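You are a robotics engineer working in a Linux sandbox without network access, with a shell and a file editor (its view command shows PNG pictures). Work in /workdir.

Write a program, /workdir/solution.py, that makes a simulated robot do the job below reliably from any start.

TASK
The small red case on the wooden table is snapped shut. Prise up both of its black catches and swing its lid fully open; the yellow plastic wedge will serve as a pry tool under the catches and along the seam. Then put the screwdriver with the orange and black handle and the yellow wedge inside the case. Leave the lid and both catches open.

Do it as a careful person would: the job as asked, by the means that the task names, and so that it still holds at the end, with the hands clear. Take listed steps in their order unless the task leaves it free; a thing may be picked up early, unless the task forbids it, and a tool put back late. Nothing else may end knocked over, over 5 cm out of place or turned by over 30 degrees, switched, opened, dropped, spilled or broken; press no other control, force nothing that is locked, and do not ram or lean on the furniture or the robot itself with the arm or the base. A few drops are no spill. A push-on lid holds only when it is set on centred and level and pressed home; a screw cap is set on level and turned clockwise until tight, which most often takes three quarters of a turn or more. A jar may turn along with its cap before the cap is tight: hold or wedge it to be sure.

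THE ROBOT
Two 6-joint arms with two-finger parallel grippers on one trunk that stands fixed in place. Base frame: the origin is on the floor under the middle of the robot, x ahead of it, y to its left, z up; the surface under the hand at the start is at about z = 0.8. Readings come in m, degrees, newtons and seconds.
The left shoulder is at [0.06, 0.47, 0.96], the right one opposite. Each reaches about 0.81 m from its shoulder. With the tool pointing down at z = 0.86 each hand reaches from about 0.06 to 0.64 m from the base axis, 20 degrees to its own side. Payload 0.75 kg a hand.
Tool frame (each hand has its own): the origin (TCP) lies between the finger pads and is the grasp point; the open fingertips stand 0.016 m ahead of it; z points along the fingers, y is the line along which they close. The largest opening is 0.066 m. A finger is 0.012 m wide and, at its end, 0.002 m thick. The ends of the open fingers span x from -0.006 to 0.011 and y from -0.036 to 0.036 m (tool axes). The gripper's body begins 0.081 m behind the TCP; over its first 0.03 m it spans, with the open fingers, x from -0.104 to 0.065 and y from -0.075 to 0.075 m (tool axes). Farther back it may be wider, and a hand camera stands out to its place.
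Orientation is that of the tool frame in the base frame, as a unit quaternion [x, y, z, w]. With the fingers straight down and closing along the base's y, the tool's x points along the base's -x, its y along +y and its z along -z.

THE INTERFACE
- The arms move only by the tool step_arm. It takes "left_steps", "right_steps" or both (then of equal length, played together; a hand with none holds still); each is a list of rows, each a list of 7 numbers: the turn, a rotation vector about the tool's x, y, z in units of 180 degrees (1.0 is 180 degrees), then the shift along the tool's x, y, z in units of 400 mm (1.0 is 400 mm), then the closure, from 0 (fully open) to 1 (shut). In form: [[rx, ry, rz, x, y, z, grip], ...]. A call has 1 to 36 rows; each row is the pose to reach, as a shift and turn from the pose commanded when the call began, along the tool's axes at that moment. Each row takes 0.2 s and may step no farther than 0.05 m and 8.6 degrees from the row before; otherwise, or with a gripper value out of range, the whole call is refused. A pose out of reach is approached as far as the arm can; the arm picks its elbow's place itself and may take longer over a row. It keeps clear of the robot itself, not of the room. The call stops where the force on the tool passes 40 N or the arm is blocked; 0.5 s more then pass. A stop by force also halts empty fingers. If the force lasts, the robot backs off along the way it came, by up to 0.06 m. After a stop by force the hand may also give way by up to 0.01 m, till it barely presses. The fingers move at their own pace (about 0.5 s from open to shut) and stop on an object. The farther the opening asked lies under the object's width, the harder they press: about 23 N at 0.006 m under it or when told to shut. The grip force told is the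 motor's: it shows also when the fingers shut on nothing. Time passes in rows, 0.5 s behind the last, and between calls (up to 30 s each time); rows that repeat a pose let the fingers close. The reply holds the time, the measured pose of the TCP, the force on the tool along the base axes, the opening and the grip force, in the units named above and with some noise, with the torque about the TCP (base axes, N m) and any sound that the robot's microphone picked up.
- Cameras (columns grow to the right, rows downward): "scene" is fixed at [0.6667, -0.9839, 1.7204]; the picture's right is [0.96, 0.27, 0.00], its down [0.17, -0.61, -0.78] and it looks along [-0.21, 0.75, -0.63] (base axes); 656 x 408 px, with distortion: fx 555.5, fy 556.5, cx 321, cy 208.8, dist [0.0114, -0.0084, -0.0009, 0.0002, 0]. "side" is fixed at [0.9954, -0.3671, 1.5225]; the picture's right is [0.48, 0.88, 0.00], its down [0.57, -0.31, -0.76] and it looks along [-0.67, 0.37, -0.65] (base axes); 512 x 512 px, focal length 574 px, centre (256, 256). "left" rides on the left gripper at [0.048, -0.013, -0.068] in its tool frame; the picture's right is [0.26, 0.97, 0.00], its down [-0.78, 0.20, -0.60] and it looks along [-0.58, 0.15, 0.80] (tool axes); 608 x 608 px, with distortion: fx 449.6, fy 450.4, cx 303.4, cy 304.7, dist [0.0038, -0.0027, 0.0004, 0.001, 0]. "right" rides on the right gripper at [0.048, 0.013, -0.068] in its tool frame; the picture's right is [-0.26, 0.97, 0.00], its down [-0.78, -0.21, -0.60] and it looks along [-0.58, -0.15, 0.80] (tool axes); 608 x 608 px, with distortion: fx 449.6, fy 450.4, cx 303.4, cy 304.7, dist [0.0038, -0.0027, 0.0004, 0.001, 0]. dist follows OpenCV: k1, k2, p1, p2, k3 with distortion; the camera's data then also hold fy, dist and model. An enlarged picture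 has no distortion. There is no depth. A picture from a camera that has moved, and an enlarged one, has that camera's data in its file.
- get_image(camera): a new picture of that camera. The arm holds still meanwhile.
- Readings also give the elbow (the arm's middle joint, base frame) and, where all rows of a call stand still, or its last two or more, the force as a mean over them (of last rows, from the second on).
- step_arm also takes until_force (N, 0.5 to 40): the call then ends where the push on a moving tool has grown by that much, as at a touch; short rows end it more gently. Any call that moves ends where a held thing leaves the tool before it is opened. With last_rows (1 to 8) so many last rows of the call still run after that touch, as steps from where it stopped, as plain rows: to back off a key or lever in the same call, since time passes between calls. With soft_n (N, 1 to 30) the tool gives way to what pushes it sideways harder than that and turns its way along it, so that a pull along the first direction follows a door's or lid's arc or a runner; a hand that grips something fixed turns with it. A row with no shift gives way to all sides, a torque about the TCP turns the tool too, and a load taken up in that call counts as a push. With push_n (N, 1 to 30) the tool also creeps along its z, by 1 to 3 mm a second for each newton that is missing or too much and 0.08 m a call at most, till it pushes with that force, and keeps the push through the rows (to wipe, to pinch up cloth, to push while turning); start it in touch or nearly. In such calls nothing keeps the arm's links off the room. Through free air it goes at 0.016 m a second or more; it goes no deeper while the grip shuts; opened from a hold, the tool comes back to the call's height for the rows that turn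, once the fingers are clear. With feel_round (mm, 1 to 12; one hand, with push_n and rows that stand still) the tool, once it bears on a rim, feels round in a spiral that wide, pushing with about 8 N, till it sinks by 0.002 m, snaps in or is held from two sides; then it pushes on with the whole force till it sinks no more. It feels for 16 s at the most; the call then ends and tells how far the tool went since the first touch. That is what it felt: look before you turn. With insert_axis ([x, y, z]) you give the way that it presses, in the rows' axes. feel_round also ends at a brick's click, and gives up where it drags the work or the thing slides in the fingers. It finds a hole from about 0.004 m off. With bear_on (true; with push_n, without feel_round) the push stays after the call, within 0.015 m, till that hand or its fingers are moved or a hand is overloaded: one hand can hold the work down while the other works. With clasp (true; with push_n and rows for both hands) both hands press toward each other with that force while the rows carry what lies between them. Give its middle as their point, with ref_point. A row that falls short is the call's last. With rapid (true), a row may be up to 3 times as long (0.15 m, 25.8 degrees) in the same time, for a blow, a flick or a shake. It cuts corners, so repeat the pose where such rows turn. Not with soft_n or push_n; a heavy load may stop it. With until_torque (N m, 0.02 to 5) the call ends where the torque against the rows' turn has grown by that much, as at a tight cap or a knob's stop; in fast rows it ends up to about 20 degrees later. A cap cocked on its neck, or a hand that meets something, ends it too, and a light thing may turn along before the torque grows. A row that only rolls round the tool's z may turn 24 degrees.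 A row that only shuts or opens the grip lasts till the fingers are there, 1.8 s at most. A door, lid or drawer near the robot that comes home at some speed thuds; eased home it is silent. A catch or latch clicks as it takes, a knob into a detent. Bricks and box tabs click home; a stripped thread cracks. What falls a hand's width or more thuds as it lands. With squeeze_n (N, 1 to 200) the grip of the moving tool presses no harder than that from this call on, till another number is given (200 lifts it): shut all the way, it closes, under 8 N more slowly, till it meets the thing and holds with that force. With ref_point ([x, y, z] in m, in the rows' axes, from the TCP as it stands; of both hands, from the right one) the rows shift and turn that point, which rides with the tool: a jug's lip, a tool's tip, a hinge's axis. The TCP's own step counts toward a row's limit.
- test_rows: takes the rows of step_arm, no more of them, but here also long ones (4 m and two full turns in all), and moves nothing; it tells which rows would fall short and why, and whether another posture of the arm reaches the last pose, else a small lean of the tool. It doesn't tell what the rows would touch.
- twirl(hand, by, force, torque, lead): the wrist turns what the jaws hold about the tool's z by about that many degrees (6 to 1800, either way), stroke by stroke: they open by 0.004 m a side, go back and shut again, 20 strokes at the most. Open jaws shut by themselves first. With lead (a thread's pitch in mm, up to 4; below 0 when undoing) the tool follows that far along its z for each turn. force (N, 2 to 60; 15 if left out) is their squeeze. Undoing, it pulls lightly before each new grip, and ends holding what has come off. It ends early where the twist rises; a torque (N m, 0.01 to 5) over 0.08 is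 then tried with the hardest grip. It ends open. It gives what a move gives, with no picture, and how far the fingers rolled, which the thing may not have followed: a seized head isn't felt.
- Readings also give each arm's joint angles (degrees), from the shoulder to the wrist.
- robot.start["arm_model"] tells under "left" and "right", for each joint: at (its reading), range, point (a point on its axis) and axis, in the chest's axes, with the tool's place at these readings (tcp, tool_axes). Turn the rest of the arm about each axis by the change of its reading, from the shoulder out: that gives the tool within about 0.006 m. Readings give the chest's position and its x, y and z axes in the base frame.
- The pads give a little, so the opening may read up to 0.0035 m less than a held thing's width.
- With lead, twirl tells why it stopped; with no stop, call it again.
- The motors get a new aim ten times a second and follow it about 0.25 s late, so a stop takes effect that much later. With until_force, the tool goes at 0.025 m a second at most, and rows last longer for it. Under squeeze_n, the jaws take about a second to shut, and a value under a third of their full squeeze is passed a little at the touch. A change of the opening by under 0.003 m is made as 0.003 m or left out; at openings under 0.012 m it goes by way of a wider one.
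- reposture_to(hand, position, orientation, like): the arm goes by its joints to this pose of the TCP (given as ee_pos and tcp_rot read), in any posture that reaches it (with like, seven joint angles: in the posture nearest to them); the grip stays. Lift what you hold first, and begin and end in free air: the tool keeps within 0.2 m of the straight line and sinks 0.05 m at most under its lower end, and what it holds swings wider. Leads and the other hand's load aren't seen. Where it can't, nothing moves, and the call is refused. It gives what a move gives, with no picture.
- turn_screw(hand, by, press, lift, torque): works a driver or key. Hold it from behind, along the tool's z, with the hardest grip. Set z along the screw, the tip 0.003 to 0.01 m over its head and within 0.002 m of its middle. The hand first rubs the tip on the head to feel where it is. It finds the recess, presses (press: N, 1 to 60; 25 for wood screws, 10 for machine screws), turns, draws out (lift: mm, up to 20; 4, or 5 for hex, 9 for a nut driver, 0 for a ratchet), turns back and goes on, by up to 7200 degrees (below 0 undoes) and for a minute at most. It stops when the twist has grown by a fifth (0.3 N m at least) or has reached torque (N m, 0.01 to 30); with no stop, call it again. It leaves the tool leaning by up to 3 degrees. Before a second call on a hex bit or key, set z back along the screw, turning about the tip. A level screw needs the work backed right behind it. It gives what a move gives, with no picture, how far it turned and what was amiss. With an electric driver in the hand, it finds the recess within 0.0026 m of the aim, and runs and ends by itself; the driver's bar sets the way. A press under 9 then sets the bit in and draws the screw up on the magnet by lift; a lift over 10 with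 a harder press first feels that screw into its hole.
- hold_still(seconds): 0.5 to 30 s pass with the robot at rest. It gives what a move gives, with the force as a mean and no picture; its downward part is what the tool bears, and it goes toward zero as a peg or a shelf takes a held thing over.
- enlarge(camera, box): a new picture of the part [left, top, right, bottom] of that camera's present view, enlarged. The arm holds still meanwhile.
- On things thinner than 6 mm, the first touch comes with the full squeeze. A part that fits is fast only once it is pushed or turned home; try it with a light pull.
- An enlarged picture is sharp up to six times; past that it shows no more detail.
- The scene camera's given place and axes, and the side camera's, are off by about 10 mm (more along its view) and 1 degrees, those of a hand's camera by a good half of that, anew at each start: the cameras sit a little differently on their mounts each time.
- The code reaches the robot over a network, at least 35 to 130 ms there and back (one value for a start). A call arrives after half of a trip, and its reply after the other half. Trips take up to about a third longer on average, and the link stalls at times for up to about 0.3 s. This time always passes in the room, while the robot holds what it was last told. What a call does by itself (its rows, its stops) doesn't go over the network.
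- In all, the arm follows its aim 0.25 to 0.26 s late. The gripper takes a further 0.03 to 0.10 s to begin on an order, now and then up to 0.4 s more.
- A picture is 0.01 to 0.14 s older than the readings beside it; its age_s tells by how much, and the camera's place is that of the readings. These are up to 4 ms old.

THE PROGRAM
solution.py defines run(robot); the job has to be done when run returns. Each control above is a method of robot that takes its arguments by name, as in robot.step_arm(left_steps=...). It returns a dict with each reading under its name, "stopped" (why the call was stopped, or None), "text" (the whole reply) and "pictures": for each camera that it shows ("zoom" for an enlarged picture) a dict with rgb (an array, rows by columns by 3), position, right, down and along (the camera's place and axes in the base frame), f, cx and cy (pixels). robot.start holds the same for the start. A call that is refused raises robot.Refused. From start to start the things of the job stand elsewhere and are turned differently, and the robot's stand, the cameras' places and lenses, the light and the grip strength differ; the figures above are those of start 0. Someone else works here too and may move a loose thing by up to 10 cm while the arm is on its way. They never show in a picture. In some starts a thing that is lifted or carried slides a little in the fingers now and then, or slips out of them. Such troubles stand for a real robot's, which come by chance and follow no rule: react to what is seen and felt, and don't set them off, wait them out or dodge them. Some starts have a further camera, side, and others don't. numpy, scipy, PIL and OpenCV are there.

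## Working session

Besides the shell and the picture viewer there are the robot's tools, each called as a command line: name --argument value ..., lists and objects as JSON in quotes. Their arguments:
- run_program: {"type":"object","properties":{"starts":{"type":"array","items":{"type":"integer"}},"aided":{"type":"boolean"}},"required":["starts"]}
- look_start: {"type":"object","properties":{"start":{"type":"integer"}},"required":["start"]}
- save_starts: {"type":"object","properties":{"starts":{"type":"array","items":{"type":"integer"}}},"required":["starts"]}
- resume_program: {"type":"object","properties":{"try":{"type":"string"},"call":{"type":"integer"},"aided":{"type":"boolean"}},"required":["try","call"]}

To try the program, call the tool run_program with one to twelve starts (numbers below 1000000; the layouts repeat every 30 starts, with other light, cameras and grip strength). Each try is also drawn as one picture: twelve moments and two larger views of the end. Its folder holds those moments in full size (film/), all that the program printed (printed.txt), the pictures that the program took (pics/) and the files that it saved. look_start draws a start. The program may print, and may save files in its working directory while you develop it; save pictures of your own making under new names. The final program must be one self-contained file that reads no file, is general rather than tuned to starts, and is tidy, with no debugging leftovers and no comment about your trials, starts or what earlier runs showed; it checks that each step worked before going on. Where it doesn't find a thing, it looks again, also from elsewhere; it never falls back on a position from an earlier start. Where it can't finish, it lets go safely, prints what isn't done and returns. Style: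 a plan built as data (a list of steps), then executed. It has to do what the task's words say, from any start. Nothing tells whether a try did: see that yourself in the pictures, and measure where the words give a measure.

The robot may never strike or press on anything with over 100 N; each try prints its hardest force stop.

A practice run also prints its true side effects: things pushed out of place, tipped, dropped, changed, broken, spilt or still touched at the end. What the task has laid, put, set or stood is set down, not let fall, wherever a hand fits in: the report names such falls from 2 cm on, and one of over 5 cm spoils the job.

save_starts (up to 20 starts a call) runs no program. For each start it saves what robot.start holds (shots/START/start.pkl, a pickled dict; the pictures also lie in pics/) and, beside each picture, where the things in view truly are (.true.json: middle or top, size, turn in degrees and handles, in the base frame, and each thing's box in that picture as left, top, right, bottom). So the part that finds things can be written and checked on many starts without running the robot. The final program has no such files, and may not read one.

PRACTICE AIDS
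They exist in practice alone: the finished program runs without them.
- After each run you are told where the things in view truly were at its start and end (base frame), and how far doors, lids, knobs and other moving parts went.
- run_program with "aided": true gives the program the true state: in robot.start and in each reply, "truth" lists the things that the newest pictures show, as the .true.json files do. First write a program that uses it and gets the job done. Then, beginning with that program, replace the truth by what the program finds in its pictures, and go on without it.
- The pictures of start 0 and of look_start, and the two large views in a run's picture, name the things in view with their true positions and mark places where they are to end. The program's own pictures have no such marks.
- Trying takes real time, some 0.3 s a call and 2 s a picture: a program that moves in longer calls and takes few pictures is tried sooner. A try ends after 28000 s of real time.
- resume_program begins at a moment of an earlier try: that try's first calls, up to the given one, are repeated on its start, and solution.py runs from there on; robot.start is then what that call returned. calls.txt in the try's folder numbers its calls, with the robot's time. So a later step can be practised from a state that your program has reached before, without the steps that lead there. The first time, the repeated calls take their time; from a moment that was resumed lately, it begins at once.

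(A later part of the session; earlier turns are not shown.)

run_program --starts '[32,34,49,46,30,43]' --aided true

```text
start 32: the program ran to its end; ended at 421 s after 196 calls; force stops 0; side effects: none; picture: runs/023_start32/film.png
truly, at the start (base frame, m): bit case left catch middle [0.42, 0.124, 0.852], turned to -0.0 degrees (shut 0.0, open 80.0); bit case right catch middle [0.42, -0.031, 0.852], turned to -0.0 degrees (shut 0.0, open 80.0); bit case lid middle [0.52, 0.046, 0.856], turned to -0.0 degrees (shut 0.0, open 105.0); cross screwdriver middle [0.363, 0.267, 0.815], turned 173.0 degrees; tile wedge middle [0.576, -0.19, 0.807], turned 63.0 degrees; bit case middle [0.52, 0.046, 0.821], turned -90.0 degrees
truly, at the end (base frame, m): bit case left catch middle [0.39, 0.122, 0.828], turned to 80.0 degrees (shut 0.0, open 80.0); bit case right catch middle [0.392, -0.033, 0.828], turned to 80.0 degrees (shut 0.0, open 80.0); bit case lid middle [0.656, 0.049, 0.935], turned to 105.0 degrees (shut 0.0, open 105.0); cross screwdriver middle [0.586, 0.051, 0.82], turned -83.0 degrees; bit case inside top [0.521, 0.047, 0.805], turned -89.0 degrees; tile wedge middle [0.517, -0.027, 0.812], turned -119.0 degrees; hammer middle [0.38, -0.404, 0.816], turned -90.0 degrees; tape measure middle [0.38, -0.73, 0.833], turned -90.0 degrees; cotton rag middle [0.64, -0.449, 0.801], its own corners [[0.523, -0.334, 0.801], [0.521, -0.567, 0.801], [0.759, -0.565, 0.801], [0.757, -0.331, 0.801]], 99% lying open
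truly, parts that move: bit case left catch turns from 0 (shut) to 80 (open) degrees: -0 at the start, -0 to 80 on the way, 80 at the end; bit case right catch turns from 0 (shut) to 80 (open) degrees: -0 at the start, -0 to 80 on the way, 80 at the end; bit case lid turns from 0 (shut) to 105 (open) degrees: -0 at the start, -0 to 105 on the way, 105 at the end
!! 108: Could not prise up the left catch: stopped in row 13 (right hand): the held thing left the

start 34: the program ran to its end; ended at 551 s after 224 calls; force stops 0; side effects: none; picture: runs/023_start34/film.png
truly, at the start (base frame, m): bit case left catch middle [0.37, -0.034, 0.852], turned to -0.0 degrees (shut 0.0, open 80.0); bit case right catch middle [0.37, -0.189, 0.852], turned to -0.0 degrees (shut 0.0, open 80.0); bit case lid middle [0.47, -0.112, 0.856], turned to -0.0 degrees (shut 0.0, open 105.0); cross screwdriver middle [0.283, 0.128, 0.815], turned -68.0 degrees; tile wedge middle [0.438, -0.432, 0.807], turned 96.0 degrees; bit case middle [0.47, -0.112, 0.821], turned -90.0 degrees
truly, at the end (base frame, m): bit case left catch middle [0.342, -0.034, 0.828], turned to 80.0 degrees (shut 0.0, open 80.0); bit case right catch middle [0.342, -0.189, 0.828], turned to 80.0 degrees (shut 0.0, open 80.0); bit case lid middle [0.608, -0.111, 0.935], turned to 105.0 degrees (shut 0.0, open 105.0); cross screwdriver middle [0.283, 0.128, 0.815], turned -68.0 degrees; bit case inside top [0.472, -0.111, 0.805], turned -90.0 degrees; tile wedge middle [0.436, -0.431, 0.807], turned 81.0 degrees; hammer middle [0.33, -0.562, 0.816], turned -90.0 degrees; cotton rag middle [0.59, -0.499, 0.801], its own corners [[0.473, -0.384, 0.801], [0.471, -0.617, 0.801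], [0.709, -0.615, 0.801], [0.707, -0.381, 0.801]], 99% lying open; tape measure middle [0.33, -0.78, 0.833], turned -90.0 degrees; driver bit middle [0.429, -0.163, 0.808], turned 164.0 degrees
truly, parts that move: bit case left catch turns from 0 (shut) to 80 (open) degrees: -0 at the start, -0 to 80 on the way, 80 at the end; bit case right catch turns from 0 (shut) to 80 (open) degrees: -0 at the start, -0 to 80 on the way, 80 at the end; bit case lid turns from 0 (shut) to 105 (open) degrees: -0 at the start, -0 to 105 on the way, 105 at the end
!! 143: Could not put the screwdriver inside: the screwdriver is not where it was
!! 158: Could not put the screwdriver inside: the screwdriver is not where it was
!! 175: Could not put the screwdriver inside: the screwdriver is not where it was
!! 202: Could not put the screwdriver inside: the screwdriver is not where it was
!! 220: Could not put the screwdriver inside: the screwdriver is not where it was
GAVE UP at put the screwdriver inside

start 49: the program ran to its end; ended at 446 s after 209 calls; force stops 0; side effects: none; picture: runs/023_start49/film.png
truly, at the start (base frame, m): bit case left catch middle [0.322, 0.008, 0.852], turned to -0.0 degrees (shut 0.0, open 80.0); bit case right catch middle [0.322, -0.147, 0.852], turned to -0.0 degrees (shut 0.0, open 80.0); bit case lid middle [0.422, -0.07, 0.856], turned to -0.0 degrees (shut 0.0, open 105.0); cross screwdriver middle [0.416, 0.209, 0.815], turned -166.0 degrees; tile wedge middle [0.254, -0.194, 0.807], turned -163.0 degrees; bit case middle [0.422, -0.07, 0.821], turned -90.0 degrees
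truly, at the end (base frame, m): bit case left catch middle [0.295, 0.007, 0.828], turned to 80.0 degrees (shut 0.0, open 80.0); bit case right catch middle [0.297, -0.148, 0.828], turned to 80.0 degrees (shut 0.0, open 80.0); bit case lid middle [0.562, -0.067, 0.935], turned to 105.0 degrees (shut 0.0, open 105.0); cross screwdriver middle [0.494, -0.066, 0.82], turned -82.0 degrees; bit case inside top [0.426, -0.069, 0.805], turned -89.0 degrees; tile wedge middle [0.441, -0.142, 0.812], turned 30.0 degrees; hammer middle [0.282, -0.52, 0.816], turned -90.0 degrees; cotton rag middle [0.59, -0.499, 0.801], its own corners [[0.473, -0.384, 0.801], [0.471, -0.617, 0.801], [0.709, -0.615, 0.801], [0.707, -0.381, 0.801]], 99% lying open; driver bit middle [0.383, -0.122, 0.808], turned 164.0 degrees
truly, parts that move: bit case left catch turns from 0 (shut) to 80 (open) degrees: -0 at the start, -0 to 80 on the way, 80 at the end; bit case right catch turns from 0 (shut) to 80 (open) degrees: -0 at the start, -0 to 80 on the way, 80 at the end; bit case lid turns from 0 (shut) to 105 (open) degrees: -0 at the start, -0 to 105 on the way, 105 at the end
!! 124: Could not swing the lid open: stopped in row 5 (right hand): the held thing left the tool;

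start 46: the program ran to its end; ended at 515 s after 240 calls; force stops 0; side effects: none; picture: runs/023_start46/film.png
truly, at the start (base frame, m): bit case left catch middle [0.421, 0.058, 0.852], turned to -0.0 degrees (shut 0.0, open 80.0); bit case right catch middle [0.421, -0.097, 0.852], turned to -0.0 degrees (shut 0.0, open 80.0); bit case lid middle [0.521, -0.02, 0.856], turned to -0.0 degrees (shut 0.0, open 105.0); cross screwdriver middle [0.605, 0.217, 0.815], turned 162.0 degrees; tile wedge middle [0.524, -0.202, 0.807], turned 162.0 degrees; bit case middle [0.521, -0.02, 0.821], turned -90.0 degrees
truly, at the end (base frame, m): bit case left catch middle [0.395, 0.053, 0.828], turned to 80.0 degrees (shut 0.0, open 80.0); bit case right catch middle [0.4, -0.102, 0.828], turned to 80.0 degrees (shut 0.0, open 80.0); bit case lid middle [0.663, -0.017, 0.935], turned to 105.0 degrees (shut 0.0, open 105.0); cross screwdriver middle [0.592, -0.011, 0.82], turned -81.0 degrees; bit case inside top [0.527, -0.021, 0.805], turned -88.0 degrees; tile wedge middle [0.522, -0.111, 0.806], turned 15.0 degrees; hammer middle [0.381, -0.47, 0.816], turned -90.0 degrees; tape measure middle [0.33, -0.73, 0.833], turned -90.0 degrees; cotton rag middle [0.59, -0.449, 0.801], its own corners [[0.473, -0.334, 0.801], [0.471, -0.567, 0.801], [0.709, -0.565, 0.801], [0.707, -0.331, 0.801]], 99% lying open
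truly, parts that move: bit case left catch turns from 0 (shut) to 80 (open) degrees: -0 at the start, -0 to 80 on the way, 80 at the end; bit case right catch turns from 0 (shut) to 80 (open) degrees: -0 at the start, -0 to 80 on the way, 80 at the end; bit case lid turns from 0 (shut) to 105 (open) degrees: -0 at the start, -0 to 105 on the way, 105 at the end
!! 117: Could not prise up the left catch: stopped in row 17 (right hand): the held thing left the
!! 189: Could not put the screwdriver inside: the screwdriver cannot be brought into the case

start 30: the program ran to its end; ended at 420 s after 203 calls; force stops 0; side effects: none; picture: runs/023_start30/film.png
truly, at the start (base frame, m): bit case left catch middle [0.413, 0.058, 0.852], turned to -0.0 degrees (shut 0.0, open 80.0); bit case right catch middle [0.413, -0.097, 0.852], turned to -0.0 degrees (shut 0.0, open 80.0); bit case lid middle [0.513, -0.02, 0.856], turned to -0.0 degrees (shut 0.0, open 105.0); cross screwdriver middle [0.535, 0.223, 0.815], turned 175.0 degrees; tile wedge middle [0.48, -0.31, 0.807], turned -7.0 degrees; bit case middle [0.513, -0.02, 0.821], turned -90.0 degrees
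truly, at the end (base frame, m): bit case left catch middle [0.383, 0.057, 0.828], turned to 80.0 degrees (shut 0.0, open 80.0); bit case right catch middle [0.384, -0.098, 0.828], turned to 80.0 degrees (shut 0.0, open 80.0); bit case lid middle [0.65, -0.019, 0.935], turned to 105.0 degrees (shut 0.0, open 105.0); cross screwdriver middle [0.583, -0.012, 0.82], turned -84.0 degrees; bit case inside top [0.514, -0.019, 0.805], turned -90.0 degrees; tile wedge middle [0.531, -0.102, 0.812], turned 19.0 degrees; hammer middle [0.373, -0.47, 0.816], turned -90.0 degrees; cotton rag middle [0.59, -0.449, 0.801], its own corners [[0.474, -0.334, 0.801], [0.471, -0.567, 0.801], [0.709, -0.565, 0.801], [0.707, -0.331, 0.801]], 99% lying open; tape measure middle [0.33, -0.73, 0.833], turned -90.0 degrees
truly, parts that move: bit case left catch turns from 0 (shut) to 80 (open) degrees: -0 at the start, -0 to 80 on the way, 80 at the end; bit case right catch turns from 0 (shut) to 80 (open) degrees: -0 at the start, -0 to 80 on the way, 80 at the end; bit case lid turns from 0 (shut) to 105 (open) degrees: -0 at the start, -0 to 105 on the way, 105 at the end

start 43: the program ran to its end; ended at 394 s after 186 calls; force stops 0; side effects: none; picture: runs/023_start43/film.png
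truly, at the start (base frame, m): bit case left catch middle [0.411, 0.058, 0.852], turned to -0.0 degrees (shut 0.0, open 80.0); bit case right catch middle [0.411, -0.097, 0.852], turned to -0.0 degrees (shut 0.0, open 80.0); bit case lid middle [0.511, -0.02, 0.856], turned to -0.0 degrees (shut 0.0, open 105.0); cross screwdriver middle [0.436, 0.237, 0.815], turned -142.0 degrees; tile wedge middle [0.555, -0.199, 0.807], turned -9.0 degrees; bit case middle [0.511, -0.02, 0.821], turned -90.0 degrees
truly, at the end (base frame, m): bit case left catch middle [0.383, 0.058, 0.828], turned to 80.0 degrees (shut 0.0, open 80.0); bit case right catch middle [0.383, -0.097, 0.828], turned to 80.0 degrees (shut 0.0, open 80.0); bit case lid middle [0.649, -0.019, 0.935], turned to 105.0 degrees (shut 0.0, open 105.0); cross screwdriver middle [0.58, -0.018, 0.82], turned -85.0 degrees; bit case inside top [0.513, -0.019, 0.805], turned -90.0 degrees; tile wedge middle [0.534, -0.086, 0.812], turned 54.0 degrees; hammer middle [0.371, -0.47, 0.816], turned -90.0 degrees; cotton rag middle [0.59, -0.449, 0.801], its own corners [[0.473, -0.334, 0.801], [0.471, -0.567, 0.801], [0.709, -0.565, 0.801], [0.707, -0.331, 0.801]], 99% lying open; tape measure middle [0.33, -0.73, 0.833], turned -90.0 degrees
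truly, parts that move: bit case left catch turns from 0 (shut) to 80 (open) degrees: -0 at the start, -0 to 80 on the way, 80 at the end; bit case right catch turns from 0 (shut) to 80 (open) degrees: -0 at the start, -0 to 80 on the way, 80 at the end; bit case lid turns from 0 (shut) to 105 (open) degrees: -0 at the start, -0 to 105 on the way, 105 at the end
```

```bash
cd /workdir; ls; ls src dev runs; wc -l src/*.py; cat src/p1_geom.py src/p2_arm.py
```

```text
dev
pics
runs
shots
solution.py
src
start0
dev:
__pycache__
a.png
built.py
ed.py
fits.pkl
fits2.pkl
fric.py
harness.py
lib0.py
load.py
m0.png
m12.png
m18.png
m6.png
mont.py
par.json
plan.py
src_019
src_022
summ.py
t1.py
t10.py
t11.py
t12.py
t13.py
t14.py
t15.py
t16.py
t17.py
t18.py
t19.py
t2.py
t20.py
t21.py
t22.py
t23.py
t24.py
t25.py
t3.py
t4.py
t5.py
t6.py
t7.py
t8.py
t9.py
vis0.py
vw.py

runs:
002_start0
003_start13
003_start15
003_start6
004_start6
005_start6
006_start6
007_start6
008_start6
009_start1
009_start2
009_start3
010_start1
011_start6
012_start6
013_start6
014_start6
015_start6
016_start6
017_start6
018_start6
019_start6
020_start1
020_start6
021_start1
021_start6
022_start1
022_start6
023_start30
023_start32
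023_start34
023_start43
023_start46
023_start49

src:
p1_geom.py
p2_arm.py
p3_shapes.py
p4_vision.py
p5_world.py
p6_hands.py
p7_job.py
  111 src/p1_geom.py
  213 src/p2_arm.py
  139 src/p3_shapes.py
  209 src/p4_vision.py
  160 src/p5_world.py
  259 src/p6_hands.py
  310 src/p7_job.py
 1401 total
"""Prises the red case open with the wedge and lays the screwdriver and the wedge inside.

Lengths are in metres and angles in degrees. Poses are 4x4 matrices. Both arms are first
calibrated on the case with their own cameras, so that "world" poses are true ones and not
what the motors read.
"""
from collections import namedtuple
from contextlib import suppress
from copy import copy
from itertools import product

import cv2
import numpy as np
from numpy.linalg import inv, norm
from scipy.spatial import ConvexHull
from scipy.spatial.transform import Rotation

X, Y, Z = np.eye(3)
TABLE = 0.8


class Trouble(Exception):
    """A step did not work."""


# ---------------------------------------------------------------- geometry

def sin(degrees):
    return np.sin(np.radians(degrees))


def cos(degrees):
    return np.cos(np.radians(degrees))


def wrap(degrees):
    return (degrees + 180) % 360 - 180


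def unit(v):
    return v / (norm(v, axis=-1, keepdims=True) + 1e-12)


def shift(x=0.0, y=0.0, z=0.0):
    pose = np.eye(4)
    pose[:3, 3] = x, y, z
    return pose


def frame(rotation, position=(0, 0, 0)):
    pose = shift(*position)
    pose[:3, :3] = rotation
    return pose


def turn(axis, degrees, about=np.zeros(3)):
    """The motion that turns about an axis through a point."""
    rotation = cv2.Rodrigues(np.asarray(axis, float) * np.radians(degrees))[0]
    return frame(rotation, about - rotation @ about)


def from_vector(v):
    """A pose from a rotation vector (radians) and a shift."""
    return frame(cv2.Rodrigues(np.asarray(v[:3], float))[0], v[3:])


def to_vector(pose):
    return np.r_[Rotation.from_matrix(pose[:3, :3]).as_rotvec(), pose[:3, 3]]


def apply(pose, points):
    return np.asarray(points, float) @ pose[:3, :3].T + pose[:3, 3]


def gap(a, b):
    """Distance and angle between two poses."""
    v = to_vector(inv(a) @ b)
    return norm(v[3:]), np.degrees(norm(v[:3]))


def between(a, b, step):
    """Poses on the straight way from a to b, without a."""
    distance, angle = gap(a, b)
    count = int(max(distance / step, angle / min(7.5, 400 * step))) + 1
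    v = to_vector(inv(a) @ b)
    return [a @ from_vector(v * (i + 1) / count) for i in range(count)]


def angle_about(axis, a, b):
    """The turn about the axis that takes direction a to direction b."""
    return np.degrees(np.arctan2(axis @ np.cross(a, b), a @ b - (a @ axis) * (b @ axis)))


def heading(v):
    return np.degrees(np.arctan2(v[1], v[0]))


def on_table(x, y, yaw):
    return shift(x, y, TABLE) @ turn(Z, yaw)


def place_of(pose):
    return np.r_[pose[:2, 3], heading(pose[:3, 0])]


def leaning(position, yaw=0.0, lean=0.0, towards=0.0):
    """A tool pose with fingers down and its -x along yaw, then tipped to point towards a heading."""
    down = turn(Z, yaw) @ turn(Y, 180)
    return shift(*position) @ turn([sin(towards), -cos(towards), 0], lean) @ down


# ---------------------------------------------------------------- arms

class Chain:
    """Forward and inverse kinematics of one arm, whose last three axes meet in the wrist."""

    def __init__(self, start, side):
        model = start["arm_model"][side]
        chest = frame(np.transpose(start["chest axes"]), start["chest position"])
        used = [i for i, (low, high) in enumerate(model["range"]) if high > low]
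        self.limits = np.array(model["range"])[used]
        self.axes = unit(np.array(model["axis"])[used] @ chest[:3, :3].T)
        self.points = apply(chest, np.array(model["point"])[used])
        axes = Rotation.from_matrix(np.transpose(model["tool_axes"])).as_matrix()
        self.tool = chest @ frame(axes, model["tcp"])
        self.tool, self.axes, self.points = self.place(-np.array(model["at"])[used])
        self.shoulder, self.elbow, self.wrist = self.points[[1, 2, 4]]
        self.wrist_in_tool = apply(inv(self.tool), self.wrist)

    def place(self, q):
        """The tool's pose, and the joints' axes and places, at these joint angles."""
        motion, axes, points = np.eye(4), [], []
        for axis, point, angle in zip(self.axes, self.points, q):
            axes.append(motion[:3, :3] @ axis)
            points.append(apply(motion, point))
            motion = motion @ turn(axis, angle, point)
        return motion @ self.tool, np.array(axes), np.array(points)

    def pose(self, q):
        return self.place(q)[0]

    def torques(self, q, force, point):
        _, axes, points = self.place(q)
        return np.cross(axes, point - points) @ force

    def joints(self, pose):
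        """The joint angles for a pose, elbow up; the arm is stretched where it is too far."""
        a = self.axes
        upper, fore = self.elbow - self.shoulder, self.wrist - self.elbow
        reach = apply(pose, self.wrist_in_tool) - self.shoulder
        q0 = angle_about(a[0], np.cross(a[1], Z), reach)
        bend = (reach @ reach - upper @ upper - fore @ fore) / (2 * norm(upper) * norm(fore))
        q2 = np.degrees(np.arccos(np.clip(bend, -1, 1))) - angle_about(a[2], upper, fore)
        q1 = angle_about(a[1], upper + apply(turn(a[2], q2), fore), apply(turn(a[0], -q0), reach))
        rest = inv(turn(a[0], q0) @ turn(a[1], q1) @ turn(a[2], q2))[:3, :3]
        rest = rest @ pose[:3, :3] @ self.tool[:3, :3].T
        last = rest @ a[5]
        q4 = np.degrees(np.arccos(np.clip(last @ a[3], -1, 1)))
        q3 = angle_about(a[3], apply(turn(a[4], q4), a[5]), last)
        q5 = angle_about(a[5], a[4], (turn(a[3], q3) @ turn(a[4], q4))[:3, :3].T @ rest @ a[4])
        return np.array([q0, q1, q2, q3, q4, q5])

    def margin(self, q):
        """How many degrees these joint angles keep from limits and singular postures."""
        low = np.maximum(self.limits[:, 0] + 2, [-180, -180, 24, -180, 10, -180])
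        return min((q - low).min(), (self.limits[:, 1] - 2 - q).min())


class Arm:
    """Moves one hand to true poses, making up for the offsets, give and friction of its joints."""

    STIFFNESS = np.array([2.8, 2.5, 4.5, 1.0, 1.7, 0.4])    # N m of friction per degree of lag
    FIRMER = np.array([1.0, 1.55, 1.55, 1.2, 1.2, 1.0])     # how much stiffer against a load

    def __init__(self, robot, side, both):
        self.robot, self.side, self.both = robot, side, both
        self.chain = Chain(robot.start, side)
        self.offsets = np.zeros(6)                          # true less read joint angles
        self.friction = np.array([[0.3, 2.0, 1.5, 0.12, 0.4, 0.07],         # while a joint rises
                                  [-0.3, -3.2, -2.0, -0.12, -0.4, -0.07]])  # and while it falls
        self.closure = 0.0
        self.read(robot.start)
        self.start_over()

    def read(self, reply):
        def reading(name):
            return reply.get(f"{self.side}_{name}")

        pose = frame(Rotation.from_quat(reading("tcp_rot")).as_matrix(), reading("ee_pos"))
        self.q = self.chain.joints(pose)
        steady = None if reply.get("stopped") else reading("mean force")
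        self.force = np.array(steady or reading("wrist_force"))
        self.opening = reading("opening")
        _, axes, points = self.chain.place(self.q)
        self.effort = -np.cross(axes, points[4] - points) @ self.force - axes @ reading("moment")

    def start_over(self):
        self.aim = self.chain.pose(self.likely_aim())

    def sag(self, q):
        """How far the joints give under the part of the arm's weight that is not made up for."""
        pose, axes, points = self.chain.place(q)
        torques = np.cross(axes, apply(pose, -0.1 * Z) - points) @ (-3.5 * Z)
        torques[1] += np.cross(axes[1], points[2] - points[1]) @ (-4.0 * Z)
        return torques / self.STIFFNESS

    def aim_for(self, q, drag, push=None):
        """What to command so as to be at q, against friction and with a force at a point of the tool."""
        if push is not None:
            drag = drag + self.chain.torques(q, push[0], apply(self.chain.pose(q), push[1])) / self.FIRMER
        return q - self.sag(q) + drag / self.STIFFNESS

    def likely_aim(self):
        return self.aim_for(self.q, self.effort)

    @property
    def pose(self):
        return self.chain.pose(self.q + self.offsets)

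    def joints(self, pose):
        return self.chain.joints(pose) - self.offsets

    def margin(self, *poses):
        return min(self.chain.margin(self.joints(pose)) for pose in poses)

    def bearing(self, point):
        return heading(point - self.chain.shoulder)

    def balls(self, pose, opening):
        """Balls (x, y, z, radius) that hold the hand and the arm; the fingers come first."""
        fingers = [(x, side * (opening / 2 + y), z, radius)
                   for x, y, z, radius in FINGER_BALLS for side in (1, -1)]
        _, _, points = self.chain.place(self.chain.joints(pose))
        links = np.r_[np.linspace(points[4], points[2], 7)[1:], np.linspace(points[2], points[1], 6)[1:]]
        return np.r_[moved(np.array(fingers + HAND_BALLS), pose), np.c_[links, np.full(len(links), 0.04)]]

    def command(self, aims, rest=2):
        """Plays commanded joint angles as rows. A stop resets the commanded poses of both arms."""
        poses = []
        for q in aims:
            last, pose = poses[-1] if poses else self.aim, self.chain.pose(q)
            distance, angle = gap(last, pose)
            poses += [pose] if distance < 0.049 and angle < 8.4 else between(last, pose, 0.045)
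        poses += [poses[-1] if poses else self.aim] * rest
        for first in range(0, len(poses), 36):
            part = poses[first:first + 36]
            rows = [to_vector(inv(self.aim) @ pose) / np.repeat([np.pi, 0.4], 3) for pose in part]
            rows = [row.tolist() + [float(self.closure)] for row in rows]
            try:
                reply = self.robot.step_arm(**{f"{self.side}_steps": rows})
            except self.robot.Refused as refusal:
                raise Trouble(refusal) from refusal
            self.aim = part[-1]
            for arm in self.both.values():
                arm.read(reply)
                if reply["stopped"]:
                    arm.start_over()
            if reply["stopped"]:
                raise Trouble(reply["stopped"])
            if any("out of reach" in key for key in reply):
                self.start_over()
                raise Trouble(f"the {self.side} hand fell short")

    def follow(self, path, push=None, rest=2, free=False):
        """Goes through joint angles, each commanded ahead by the friction of its direction.

        A move that ends in free air also teaches the friction and where the command really lies.
        """
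        last = ([self.q] + path)[-2]
        if np.abs(path[-1] - last).max() > 1.5:
            path = path[:-1] + [last + part * (path[-1] - last) for part in (0.6, 0.9, 1)]
        rising, falling = self.friction
        drag = (self.chain.joints(self.aim) - self.q + self.sag(self.q)) * self.STIFFNESS
        drag, aims, origin = np.clip(drag, falling, rising), [], self.q
        for last, q in zip([origin] + path, path):
            drag += (np.where(q > last, rising, falling) - drag) * np.minimum(1, np.abs(q - last) / 0.15)
            aims.append(self.aim_for(q, drag, push))
        self.command(aims, rest)
        if free and gap(self.pose, self.chain.pose(q + self.offsets))[0] > 0.012:
            self.start_over()
        elif free and self.q[2] > 50:
            self.aim = self.chain.pose((aims[-1] + self.likely_aim()) / 2)
            taught = np.isclose(drag, self.friction, rtol=0.02) & (np.abs(self.q - origin) > 1)
            self.friction += 0.3 * taught * np.clip(self.effort - self.friction, 0.4 * falling, 0.4 * rising)

    def line(self, *poses, step=0.02, **options):
        """Goes straight from pose to pose."""
        way = [self.pose]
        for pose in poses:
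            way += between(way[-1], pose, step)
        path = [self.joints(pose) for pose in way[1:]]
        if min(self.chain.margin(q) for q in path) < min(-6, self.chain.margin(self.q) - 1):
            raise Trouble(f"the {self.side} hand cannot reach that far")
        self.follow(path, **options)

    def joint_path(self, poses):
        """A way through poses by the joints, which takes the wrist the right way round."""
        path = [self.q]
        for goal in map(self.joints, poses):
            count = int(max(np.abs(goal - path[-1]) / [4, 4, 6, 7, 7, 7])) + 1
            path += list(np.linspace(path[-1], goal, count + 1)[1:])
        return path[1:]

    def press(self, pose, force, point, sliding=False):
        """Presses at a pose with a force that acts at a point of the tool.

        Where the hand is to slide on with the force, part of the joints' friction is added.
        """
        q, ahead = self.joints(pose), self.joints(shift(*0.001 * unit(force)) @ pose)
        drag = sliding * np.where(ahead > q, *self.friction) * np.clip((34 - norm(force)) / 27, 0, 1)
        aim = self.aim_for(q, drag, (force, point))
        self.command(np.linspace(self.chain.joints(self.aim), aim, 4)[1:])

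    def settle(self, pose):
        """Goes straight to a pose in free air, and once more if it ends up off."""
        self.line(pose, step=0.012, free=True)
        if gap(self.pose, pose)[0] > 0.003:
            self.line(pose, free=True)

    def open_to(self, width):
        self.closure = float(np.clip(1 - width / WIDEST, 0, 1))
        self.command([], rest=2)
```

```bash
cd /workdir; cat src/p3_shapes.py src/p4_vision.py
```

```text
# ---------------------------------------------------------------- shapes

# Colours as red less green and green less blue, both over brightness, and as darkness.
WOOD, RED, ORANGE = (0.07, 0.08, 0.03), (0.22, 0.02, 0.03), (0.21, 0.11, 0.03)
YELLOW, GREY, BLACK = (0.02, 0.16, 0.03), (0.0, 0.0, 0.03), (0.0, 0.0, 0.16)


class Solid:
    """A convex part of one colour, with sample points along its edges. Given in millimetres."""

    def __init__(self, corners, colour, spacing=4):
        hull = ConvexHull(np.array(corners, float) / 1000)
        self.corners, self.colour = hull.points[hull.vertices], colour
        self.planes = np.unique(hull.equations.round(7), axis=0)
        samples = []
        for face, others in enumerate(hull.neighbors):
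            for k, other in enumerate(others):
                a, b = hull.points[np.delete(hull.simplices[face], k)]
                normals = hull.equations[[face, other], :3]
                if face < other and normals[0] @ normals[1] < 0.9999:
                    count = round(1000 * norm(b - a) / spacing)
                    samples += [(a + (b - a) * (i + 0.5) / count, unit(b - a), *normals)
                                for i in range(count)]
        self.points, self.along, self.one_face, self.other_face = np.swapaxes(samples, 0, 1)

    def hit(self, origin, rays):
        """How far each ray goes until it meets the solid."""
        closing = rays @ self.planes[:, :3].T
        reach = -(self.planes[:, :3] @ origin + self.planes[:, 3]) / (closing + 1e-12)
        enter = np.where(closing < 0, reach, 0).max(axis=1)
        leave = np.where(closing >= 0, reach, np.inf).min(axis=1)
        return np.where(enter < leave, enter, np.inf)


def block(xs, ys, zs, colour, radius=0.0, spacing=4):
    """A box with rounded edges."""
    steps = 3 if radius > 3 else 1
    ball = unit(np.array([v for v in product(range(steps + 1), repeat=3) if sum(v) == steps]))
    low, high = np.sort([xs, ys, zs], axis=1).T
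    corners = [np.where(np.array(signs) > 0, high, low) + radius * (v - 1) * signs
               for signs in product((-1, 1), repeat=3) for v in ball]
    return Solid(corners, colour, spacing)


def lathe(profile, colour):
    """A round part of the lying screwdriver, from pairs of place and radius."""
    corners = [(x, r * cos(a), 15.3 - x * sin(2.5) + r * sin(a)) for x, r in profile for a in range(0, 360, 20)]
    return Solid(corners, colour)


def placed(solids, pose):
    return [(solid, pose) for solid in solids]


# The case's frame lies on the table under its middle, with x from the catches to the hinge.
HINGE = np.array([0.0997, 0.0, 0.043])
CATCH_PIVOT = np.array([-0.0993, 0.0, 0.022])
CATCH_Y = {"left": 0.0775, "right": -0.0775}
WIDE_OPEN = {"left": 80, "right": 80, "lid": 105}
BASE = [block((-93.6, 93.6), (-124.8, 124.8), (0, 42), RED, 1.5, 8),
        block((-94.0, -93.6), (-52.8, 52.8), (9.5, 31.6), GREY),
        block((-49.4, 49.4), (124.8, 138.4), (20.4, 32.9), GREY, 1.5),
        block((-49.4, 49.4), (-124.8, -138.4), (20.4, 32.9), GREY, 1.5)]
TRAY = [block((-93.6, 93.6), (-124.8, 124.8), (0, 5), RED), *BASE[2:],
        *(block((89 * way, 94 * way), (-124.8, 124.8), (0, 42), RED) for way in (1, -1)),
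        *(block((-93.6, 93.6), (120 * way, 125 * way), (0, 42), RED) for way in (1, -1))]
FLOOR, LID_TOP = 0.005, 0.069
LID = [block((-93.9, 93.9), (-125.1, 125.1), (43, 67.7), RED, 8.4, 8),
       block((-10.3, 13.3), (-42.1, 42.1), (67.7, 69.1), GREY),
       block((-105.6, -92), (-39.7, 39.7), (53.8, 60.4), RED, 1.5)]
CATCH = [block((-101.5, -96.6), (-17.9, 17.9), (19.5, 74.8), GREY, 0.8),
         block((-101.5, -84.4), (-17.9, 17.9), (71.8, 74.8), GREY, 0.8)]

# A thing's frame lies on the ground under it, with x towards its tip. `body` is what shows from
# afar. It is taken at `grip`, which the fingertips pass by `depth`, and is `width` wide there.
# `balls` (x, y, z, radius) hold it. The hand may lean about its length by up to `roll`.
Thing = namedtuple("Thing", "name side solids body grip depth width balls roll")
WEDGE_PARTS = [Solid([(x, y, z) for x, top in ((0, 2.4), (-80, 14)) for y in (-11.4, 11.4) for z in (0, top)],
                     YELLOW, 2)]
WEDGE_BUTT = np.array(list(product([-0.08], (-0.0114, 0.0114), (0, 0.014))))
WEDGE = Thing("wedge", "right", WEDGE_PARTS, WEDGE_PARTS, np.array([-0.048, 0, 0.0045]), 0.004, 0.022,
              np.array([(x, 0, 0.011, 0.012) for x in np.linspace(-0.072, -0.008, 6)]), 8)
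HANDLE = [lathe([(-47.5, 6), (-46, 11), (-43, 15.2), (-29.5, 16.3)], ORANGE),
          lathe([(-29.5, 16.3), (0, 16.3), (14, 15.6), (30.5, 12.3)], BLACK),
          lathe([(30.5, 12.3), (49, 13.8), (53, 11)], ORANGE)]
SCREWDRIVER = Thing("screwdriver", "left", HANDLE + [lathe([(53, 2.8), (155, 2.8)], GREY)], HANDLE,
                    np.array([0.0, 0, 0.0153]), 0.011, 0.032,
                    np.array([(x, 0, 0.0153, 0.0165 if x < 0.02 else 0.0135 if x < 0.05 else 0.003)
                              for x in np.linspace(-0.033, 0.152, 15)]), 20)

WIDEST, FINGERTIP = 0.066, 0.016
FINGER = [(x, y, z) for z, xs, ys in ((0.017, (-0.005, 0.007), (0, 0.003)),
                                      (-0.04, (-0.018, 0.026), (0.003, 0.034)))
          for x in xs for y in ys]
FINGER_BALLS = [(0, 0.003, 0.009, 0.007), (-0.005, 0.008, -0.014, 0.015), (-0.01, 0.013, -0.048, 0.025)]
HAND_BALLS = [(-0.009, y, -0.088, 0.034) for y in (-0.052, -0.018, 0.018, 0.052)] + [
    (0.053, 0, -0.078, 0.022), (-0.08, 0, -0.117, 0.036), (-0.04, 0, -0.125, 0.025),
    (0, 0, -0.14, 0.038), (0, 0, -0.195, 0.042)]


def moved(balls, pose):
    return np.c_[apply(pose, balls[:, :3]), balls[:, 3]]


def fingertips(pose, opening):
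    """The corners of the fingers' ends."""
    return apply(pose, list(product((-0.005, 0.007), (-opening / 2, opening / 2), [FINGERTIP])))


def room_between(balls, others):
    distances = norm(balls[:, None, :3] - others[None, :, :3], axis=2)
    return (distances - balls[:, 3:] - others[:, 3]).min()


def room_from(balls, parts):
    """About how far the balls keep from the table and the placed solids."""
    room = balls[:, 2] - TABLE
    for solid, pose in parts:
        local = apply(inv(pose), balls[:, :3])
        nearest = np.clip(local, solid.corners.min(axis=0), solid.corners.max(axis=0))
        room = np.minimum(room, norm(local - nearest, axis=1))
    return (room - balls[:, 3]).min()


def opened(part, angle):
    """The pose in the case of the lid, or of the left or right catch."""
    if part == "lid":
        return turn(Y, angle, HINGE)
    return shift(0, CATCH_Y[part]) @ turn(-Y, angle, CATCH_PIVOT)


def case_parts(pose, angles, base=BASE):
    """The base and those moving parts that have an angle."""
    parts = placed(base, pose)
    for part, angle in angles.items():
        parts += placed(LID if part == "lid" else CATCH, pose @ opened(part, angle))
    return parts


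# ---------------------------------------------------------------- pictures

Fit = namedtuple("Fit", "x information found share")


class View:
    """A picture as colour measures, with the camera's pose and the pixels that are hidden."""

    def __init__(self, picture, camera=None):
        self.camera = camera
        self.lens = np.array([[picture["f"], 0, picture["cx"]],
                              [0, picture.get("fy", picture["f"]), picture["cy"]], [0, 0, 1]])
        axes = np.transpose([picture["right"], picture["down"], picture["along"]])
        self.given = self.pose = frame(Rotation.from_matrix(axes).as_matrix(), picture["position"])
        self.rgb = cv2.undistort(picture["rgb"], self.lens, np.array(picture.get("dist", [0.0] * 5)))
        soft = cv2.GaussianBlur(self.rgb.astype(np.float32), (0, 0), 0.8)
        self.light = soft.max(axis=2) / 255
        self.colour = np.dstack([-np.diff(soft, axis=2) / (soft.sum(axis=2, keepdims=True) + 30),
                                 0.2 * (1 - self.light)])
        self.clear = np.ones(self.light.shape, np.float32)

    def pixels(self, points):
        seen = apply(inv(self.pose), points) @ self.lens.T
        return seen[..., :2] / np.maximum(seen[..., 2:], 1e-3)

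    def rays(self, pixels):
        return np.c_[pixels, np.ones(len(pixels))] @ inv(self.lens).T @ self.pose[:3, :3].T

    @staticmethod
    def sample(image, pixels):
        return cv2.remap(image, pixels.astype(np.float32), None, cv2.INTER_LINEAR)

    def cover(self, shapes, spare):
        """The pixels of convex shapes, each given by its corners, and those near them."""
        mask = np.zeros(self.clear.shape, np.uint8)
        for corners in shapes:
            outline = cv2.convexHull(np.clip(self.pixels(corners), -9000, 9000).astype(np.int32))
            cv2.fillConvexPoly(mask, outline, 1)
            cv2.polylines(mask, [outline], True, 1, 2 * spare)
        return mask > 0

    def without(self, parts, spare=2):
        """The same view with placed solids hidden."""
        view = copy(self)
        view.clear = self.clear * ~self.cover([apply(pose, solid.corners) for solid, pose in parts], spare)
        return view

    def hide_balls(self, balls):
        depths = apply(inv(self.pose), balls[:, :3])[:, 2]
        for centre, radius, depth in zip(self.pixels(balls[:, :3]), balls[:, 3], depths):
            if depth > radius:
                cv2.circle(self.clear, centre.astype(int).tolist(), int(self.lens[0, 0] * radius / depth) + 4, 0, -1)

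    def hide_fingers(self, tool, opening, spare):
        fingers = [apply(tool, (np.array(FINGER) + opening / 2 * Y) * [1, side, 1]) for side in (1, -1)]
        dull = (self.light < 0.3) | (self.colour[..., :2].sum(axis=2) < 0.09)
        hidden = (self.cover(fingers, spare) & dull).astype(np.uint8)
        hidden = cv2.morphologyEx(hidden, cv2.MORPH_OPEN, np.ones((5, 5)))
        self.clear[cv2.dilate(hidden, np.ones((9, 9))) > 0] = 0

    def glare(self):
        return (self.rgb.min(axis=2) > 170) & (self.clear > 0)

    def likeness(self, colour):
        """From 1 where the picture has this colour to -1 where it has not."""
        a, b = self.colour[..., 0], self.colour[..., 1]
        measure = {RED: a - b - 0.06, ORANGE: np.minimum(a - 0.135, 2 * b - 0.65 * a),
                   YELLOW: b - 0.3 * a - 0.135, BLACK: np.minimum(0.11 - a - b, 0.4 * (0.5 - self.light))}[colour]
        return np.clip(measure / 0.04, -1, 1) * self.clear


class Outline:
    """Where a view should show the edges of placed solids among others, and between which colours."""

    def __init__(self, view, parts, among=()):
        self.view, eye, rows = view, view.pose[:3, 3], []
        for index, (solid, pose) in enumerate(parts):
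            sight = solid.points - apply(inv(pose), eye)
            rim = (sight * solid.one_face).sum(1) * (sight * solid.other_face).sum(1) < 0
            out = np.cross(sight, solid.along)
            out *= np.sign((out * (solid.one_face + solid.other_face)).sum(1))[:, None]
            out = unit((out @ pose[:3, :3].T @ view.pose[:3, :3])[:, :2])
            rows.append(np.c_[np.full(len(out), index), solid.points, out, norm(sight, axis=1)][rim])
        rows = np.vstack(rows)
        self.owner, self.local, self.out = rows[:, 0].astype(int), rows[:, 1:4], rows[:, 4:6]
        self.slack = np.maximum(2, 0.0014 * view.lens[0, 0] / rows[:, 6])
        self.at = self.project(parts)
        self.keep(np.abs(self.at - view.lens[:2, 2]).max(axis=1) < 450)
        parts = parts + list(among)
        inner, outer, beyond = (self.first_met(parts, self.at + d * self.out) for d in (-1.5, 2, 4))
        colours = np.array([solid.colour for solid, _ in parts] + [WOOD])
        self.change = unit(colours[inner] - colours[outer])
        self.lowest = (colours[outer] * self.change).sum(axis=1, keepdims=True) - 0.02
        self.highest = (colours[inner] * self.change).sum(axis=1, keepdims=True) + 0.02
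        same_beyond = (colours[outer] == colours[beyond]).all(axis=1)
        self.keep((inner == self.owner) & self.change.any(axis=1) & same_beyond)

    def keep(self, chosen):
        for name, values in vars(self).items():
            if isinstance(values, np.ndarray):
                setattr(self, name, values[chosen])

    def project(self, parts):
        poses = np.array([pose for _, pose in parts])[self.owner]
        return self.view.pixels(np.einsum("nij,nj->ni", poses[:, :3, :3], self.local) + poses[:, :3, 3])

    def first_met(self, parts, pixels):
        eye, rays = self.view.pose[:3, 3], self.view.rays(pixels)
        depths = [solid.hit(apply(inv(pose), eye), rays @ pose[:3, :3]) for solid, pose in parts]
        return np.argmin(depths + [np.full(len(rays), 1e3)], axis=0)

    def contrast(self, pixels, width):
        """How much the colour changes in the expected way across the edges, were they there."""
        colour = cv2.GaussianBlur(self.view.colour, (0, 0), 0.6 * width)
        sides = [pixels + way * width * self.out[:, None] for way in (-1, 1)]
        inner, outer = (np.clip((View.sample(colour, side) * self.change[:, None]).sum(axis=2),
                                self.lowest, self.highest) for side in sides)
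        seen = np.minimum(*(View.sample(self.view.clear, side) for side in sides)) > 0.99
        return (inner - outer) * seen, seen

    def snap(self, reach):
        """Finds each edge within so many pixels: where it is, how surely, and whether in sight."""
        steps, width = np.arange(-reach, reach + 1.0), 1 + reach / 6
        contrast, seen = self.contrast(self.at[:, None] + steps[:, None] * self.out[:, None], width)
        best = (contrast * (1 - 0.4 * (steps / reach) ** 2)).argmax(axis=1)
        peak = contrast[np.arange(len(best)), best]
        mass = np.maximum(contrast - 0.6 * peak[:, None], 0)
        mass *= np.abs(steps - steps[best][:, None]) <= 2 * width
        offset = (mass * steps).sum(axis=1) / (mass.sum(axis=1) + 1e-9)
        seen = seen[:, reach - 2:reach + 3].all(axis=1)
        sure = np.clip((peak - 0.015) / 0.05, 0, 1) * seen * (np.abs(steps[best]) < reach)
        return self.at + offset[:, None] * self.out, sure, seen


def align(views, build, guess, spread, among=(), reaches=(18, 14, 9, 6, 4, 4), first=None):
    """Fits the values x for which the parts build(x) lie on the edges that the views show."""
    guess, spread = np.array(guess, float), np.array(spread, float)
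    x = guess if first is None else first
    for reach in reaches:
        outlines = [Outline(view, build(x), among) for view in views]
        outlines = [outline for outline in outlines if len(outline.at)]
        if not outlines:
            return Fit(x, np.zeros((len(x), len(x))), 0, 0.0)
        found, sure, seen = (np.concatenate(v) for v in zip(*(o.snap(reach) for o in outlines)))
        out = np.concatenate([outline.out for outline in outlines])

        def misses(values):
            parts = build(values)
            return ((found - np.concatenate([o.project(parts) for o in outlines])) * out).sum(axis=1)

        miss = left = misses(x)
        slope = np.transpose([(miss - misses(x + d)) / d.sum() for d in np.diag(spread / 100)])
        for _ in range(4):
            weighted = slope.T * sure / (1 + (4 * left / reach) ** 2) / 8
            step = np.linalg.solve(weighted @ slope + np.diag(spread ** -2),
                                   weighted @ miss + (guess - x) / spread ** 2)
            left = miss - slope @ step
        x = x + step
    slack = np.concatenate([outline.slack for outline in outlines])
    good = int(((sure > 0.3) & (np.abs(left) < slack)).sum())
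    return Fit(x, weighted @ slope, good, good / max(seen.sum(), 1))


def rough_shift(view, parts, reach=90):
    """The turn of the camera, as a rotation vector, that lays the parts best onto the picture."""
    outline, centre = Outline(view, parts), view.lens[:2, 2]
    if not len(outline.at):
        return np.zeros(3)
    outline.keep(slice(None, None, len(outline.at) // 200 + 1))
    turns = np.radians(np.linspace(-1, 1, 45) * np.degrees(reach / view.lens[0, 0]))
    turns = np.array(list(product(turns, turns, np.radians([-4, 0, 4]))))
    rays = np.c_[outline.at, np.ones(len(outline.at))] @ inv(view.lens).T
    moved = np.einsum("kij,nj->nki", Rotation.from_rotvec(turns).as_matrix(), rays)
    contrast, _ = outline.contrast(moved[..., :2] / moved[..., 2:] * np.diag(view.lens)[:2] + centre, 6)
    return turns[np.clip(contrast, -0.03, 0.08).sum(axis=0).argmax()]


def search(views, solids, height, yaws, cell=0.003, rim=0.012):
    """Matches a thing's top view against the views: the best score and its x, y and yaw.

    `height` gives the thing's height over the table at any place.
    """
    xs, ys = np.arange(0.12, 0.8, cell), np.arange(-0.62, 0.5, cell)
    ground = np.stack(np.meshgrid(xs, ys, [TABLE]), axis=-1)[:, :, 0]
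    ground[..., 2] += height(ground)
    pixels = [view.pixels(ground) for view in views]
    seen = np.maximum(sum(View.sample(v.clear, p) for v, p in zip(views, pixels)), 1)
    maps = {colour: sum(View.sample(v.likeness(colour), p) for v, p in zip(views, pixels)) / seen
            for colour in {solid.colour for solid in solids}}
    half = int((max(norm(solid.corners[:, :2], axis=1).max() for solid in solids) + rim) / cell) + 2
    around = cv2.getStructuringElement(cv2.MORPH_ELLIPSE, (2 * int(rim / cell) + 1,) * 2)
    best = (-np.inf, None)
    for yaw in yaws:
        score = 0
        for colour, likeness in maps.items():
            inside = np.zeros((2 * half + 1,) * 2, np.float32)
            for solid in solids:
                if solid.colour == colour:
                    corners = apply(turn(Z, yaw), solid.corners)[:, :2] / cell + half
                    cv2.fillConvexPoly(inside, cv2.convexHull(np.rint(corners).astype(np.int32)), 1)
            outside = cv2.dilate(inside, around) - inside
            pattern = inside / inside.sum() - outside / outside.sum()
            score = score + cv2.filter2D(likeness, -1, pattern, borderType=cv2.BORDER_CONSTANT)
        row, column = np.unravel_index(score.argmax(), score.shape)
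        if score.max() / (2 * len(maps)) > best[0]:
            best = (score.max() / (2 * len(maps)), np.array([xs[column], ys[row], yaw]))
    return best
```

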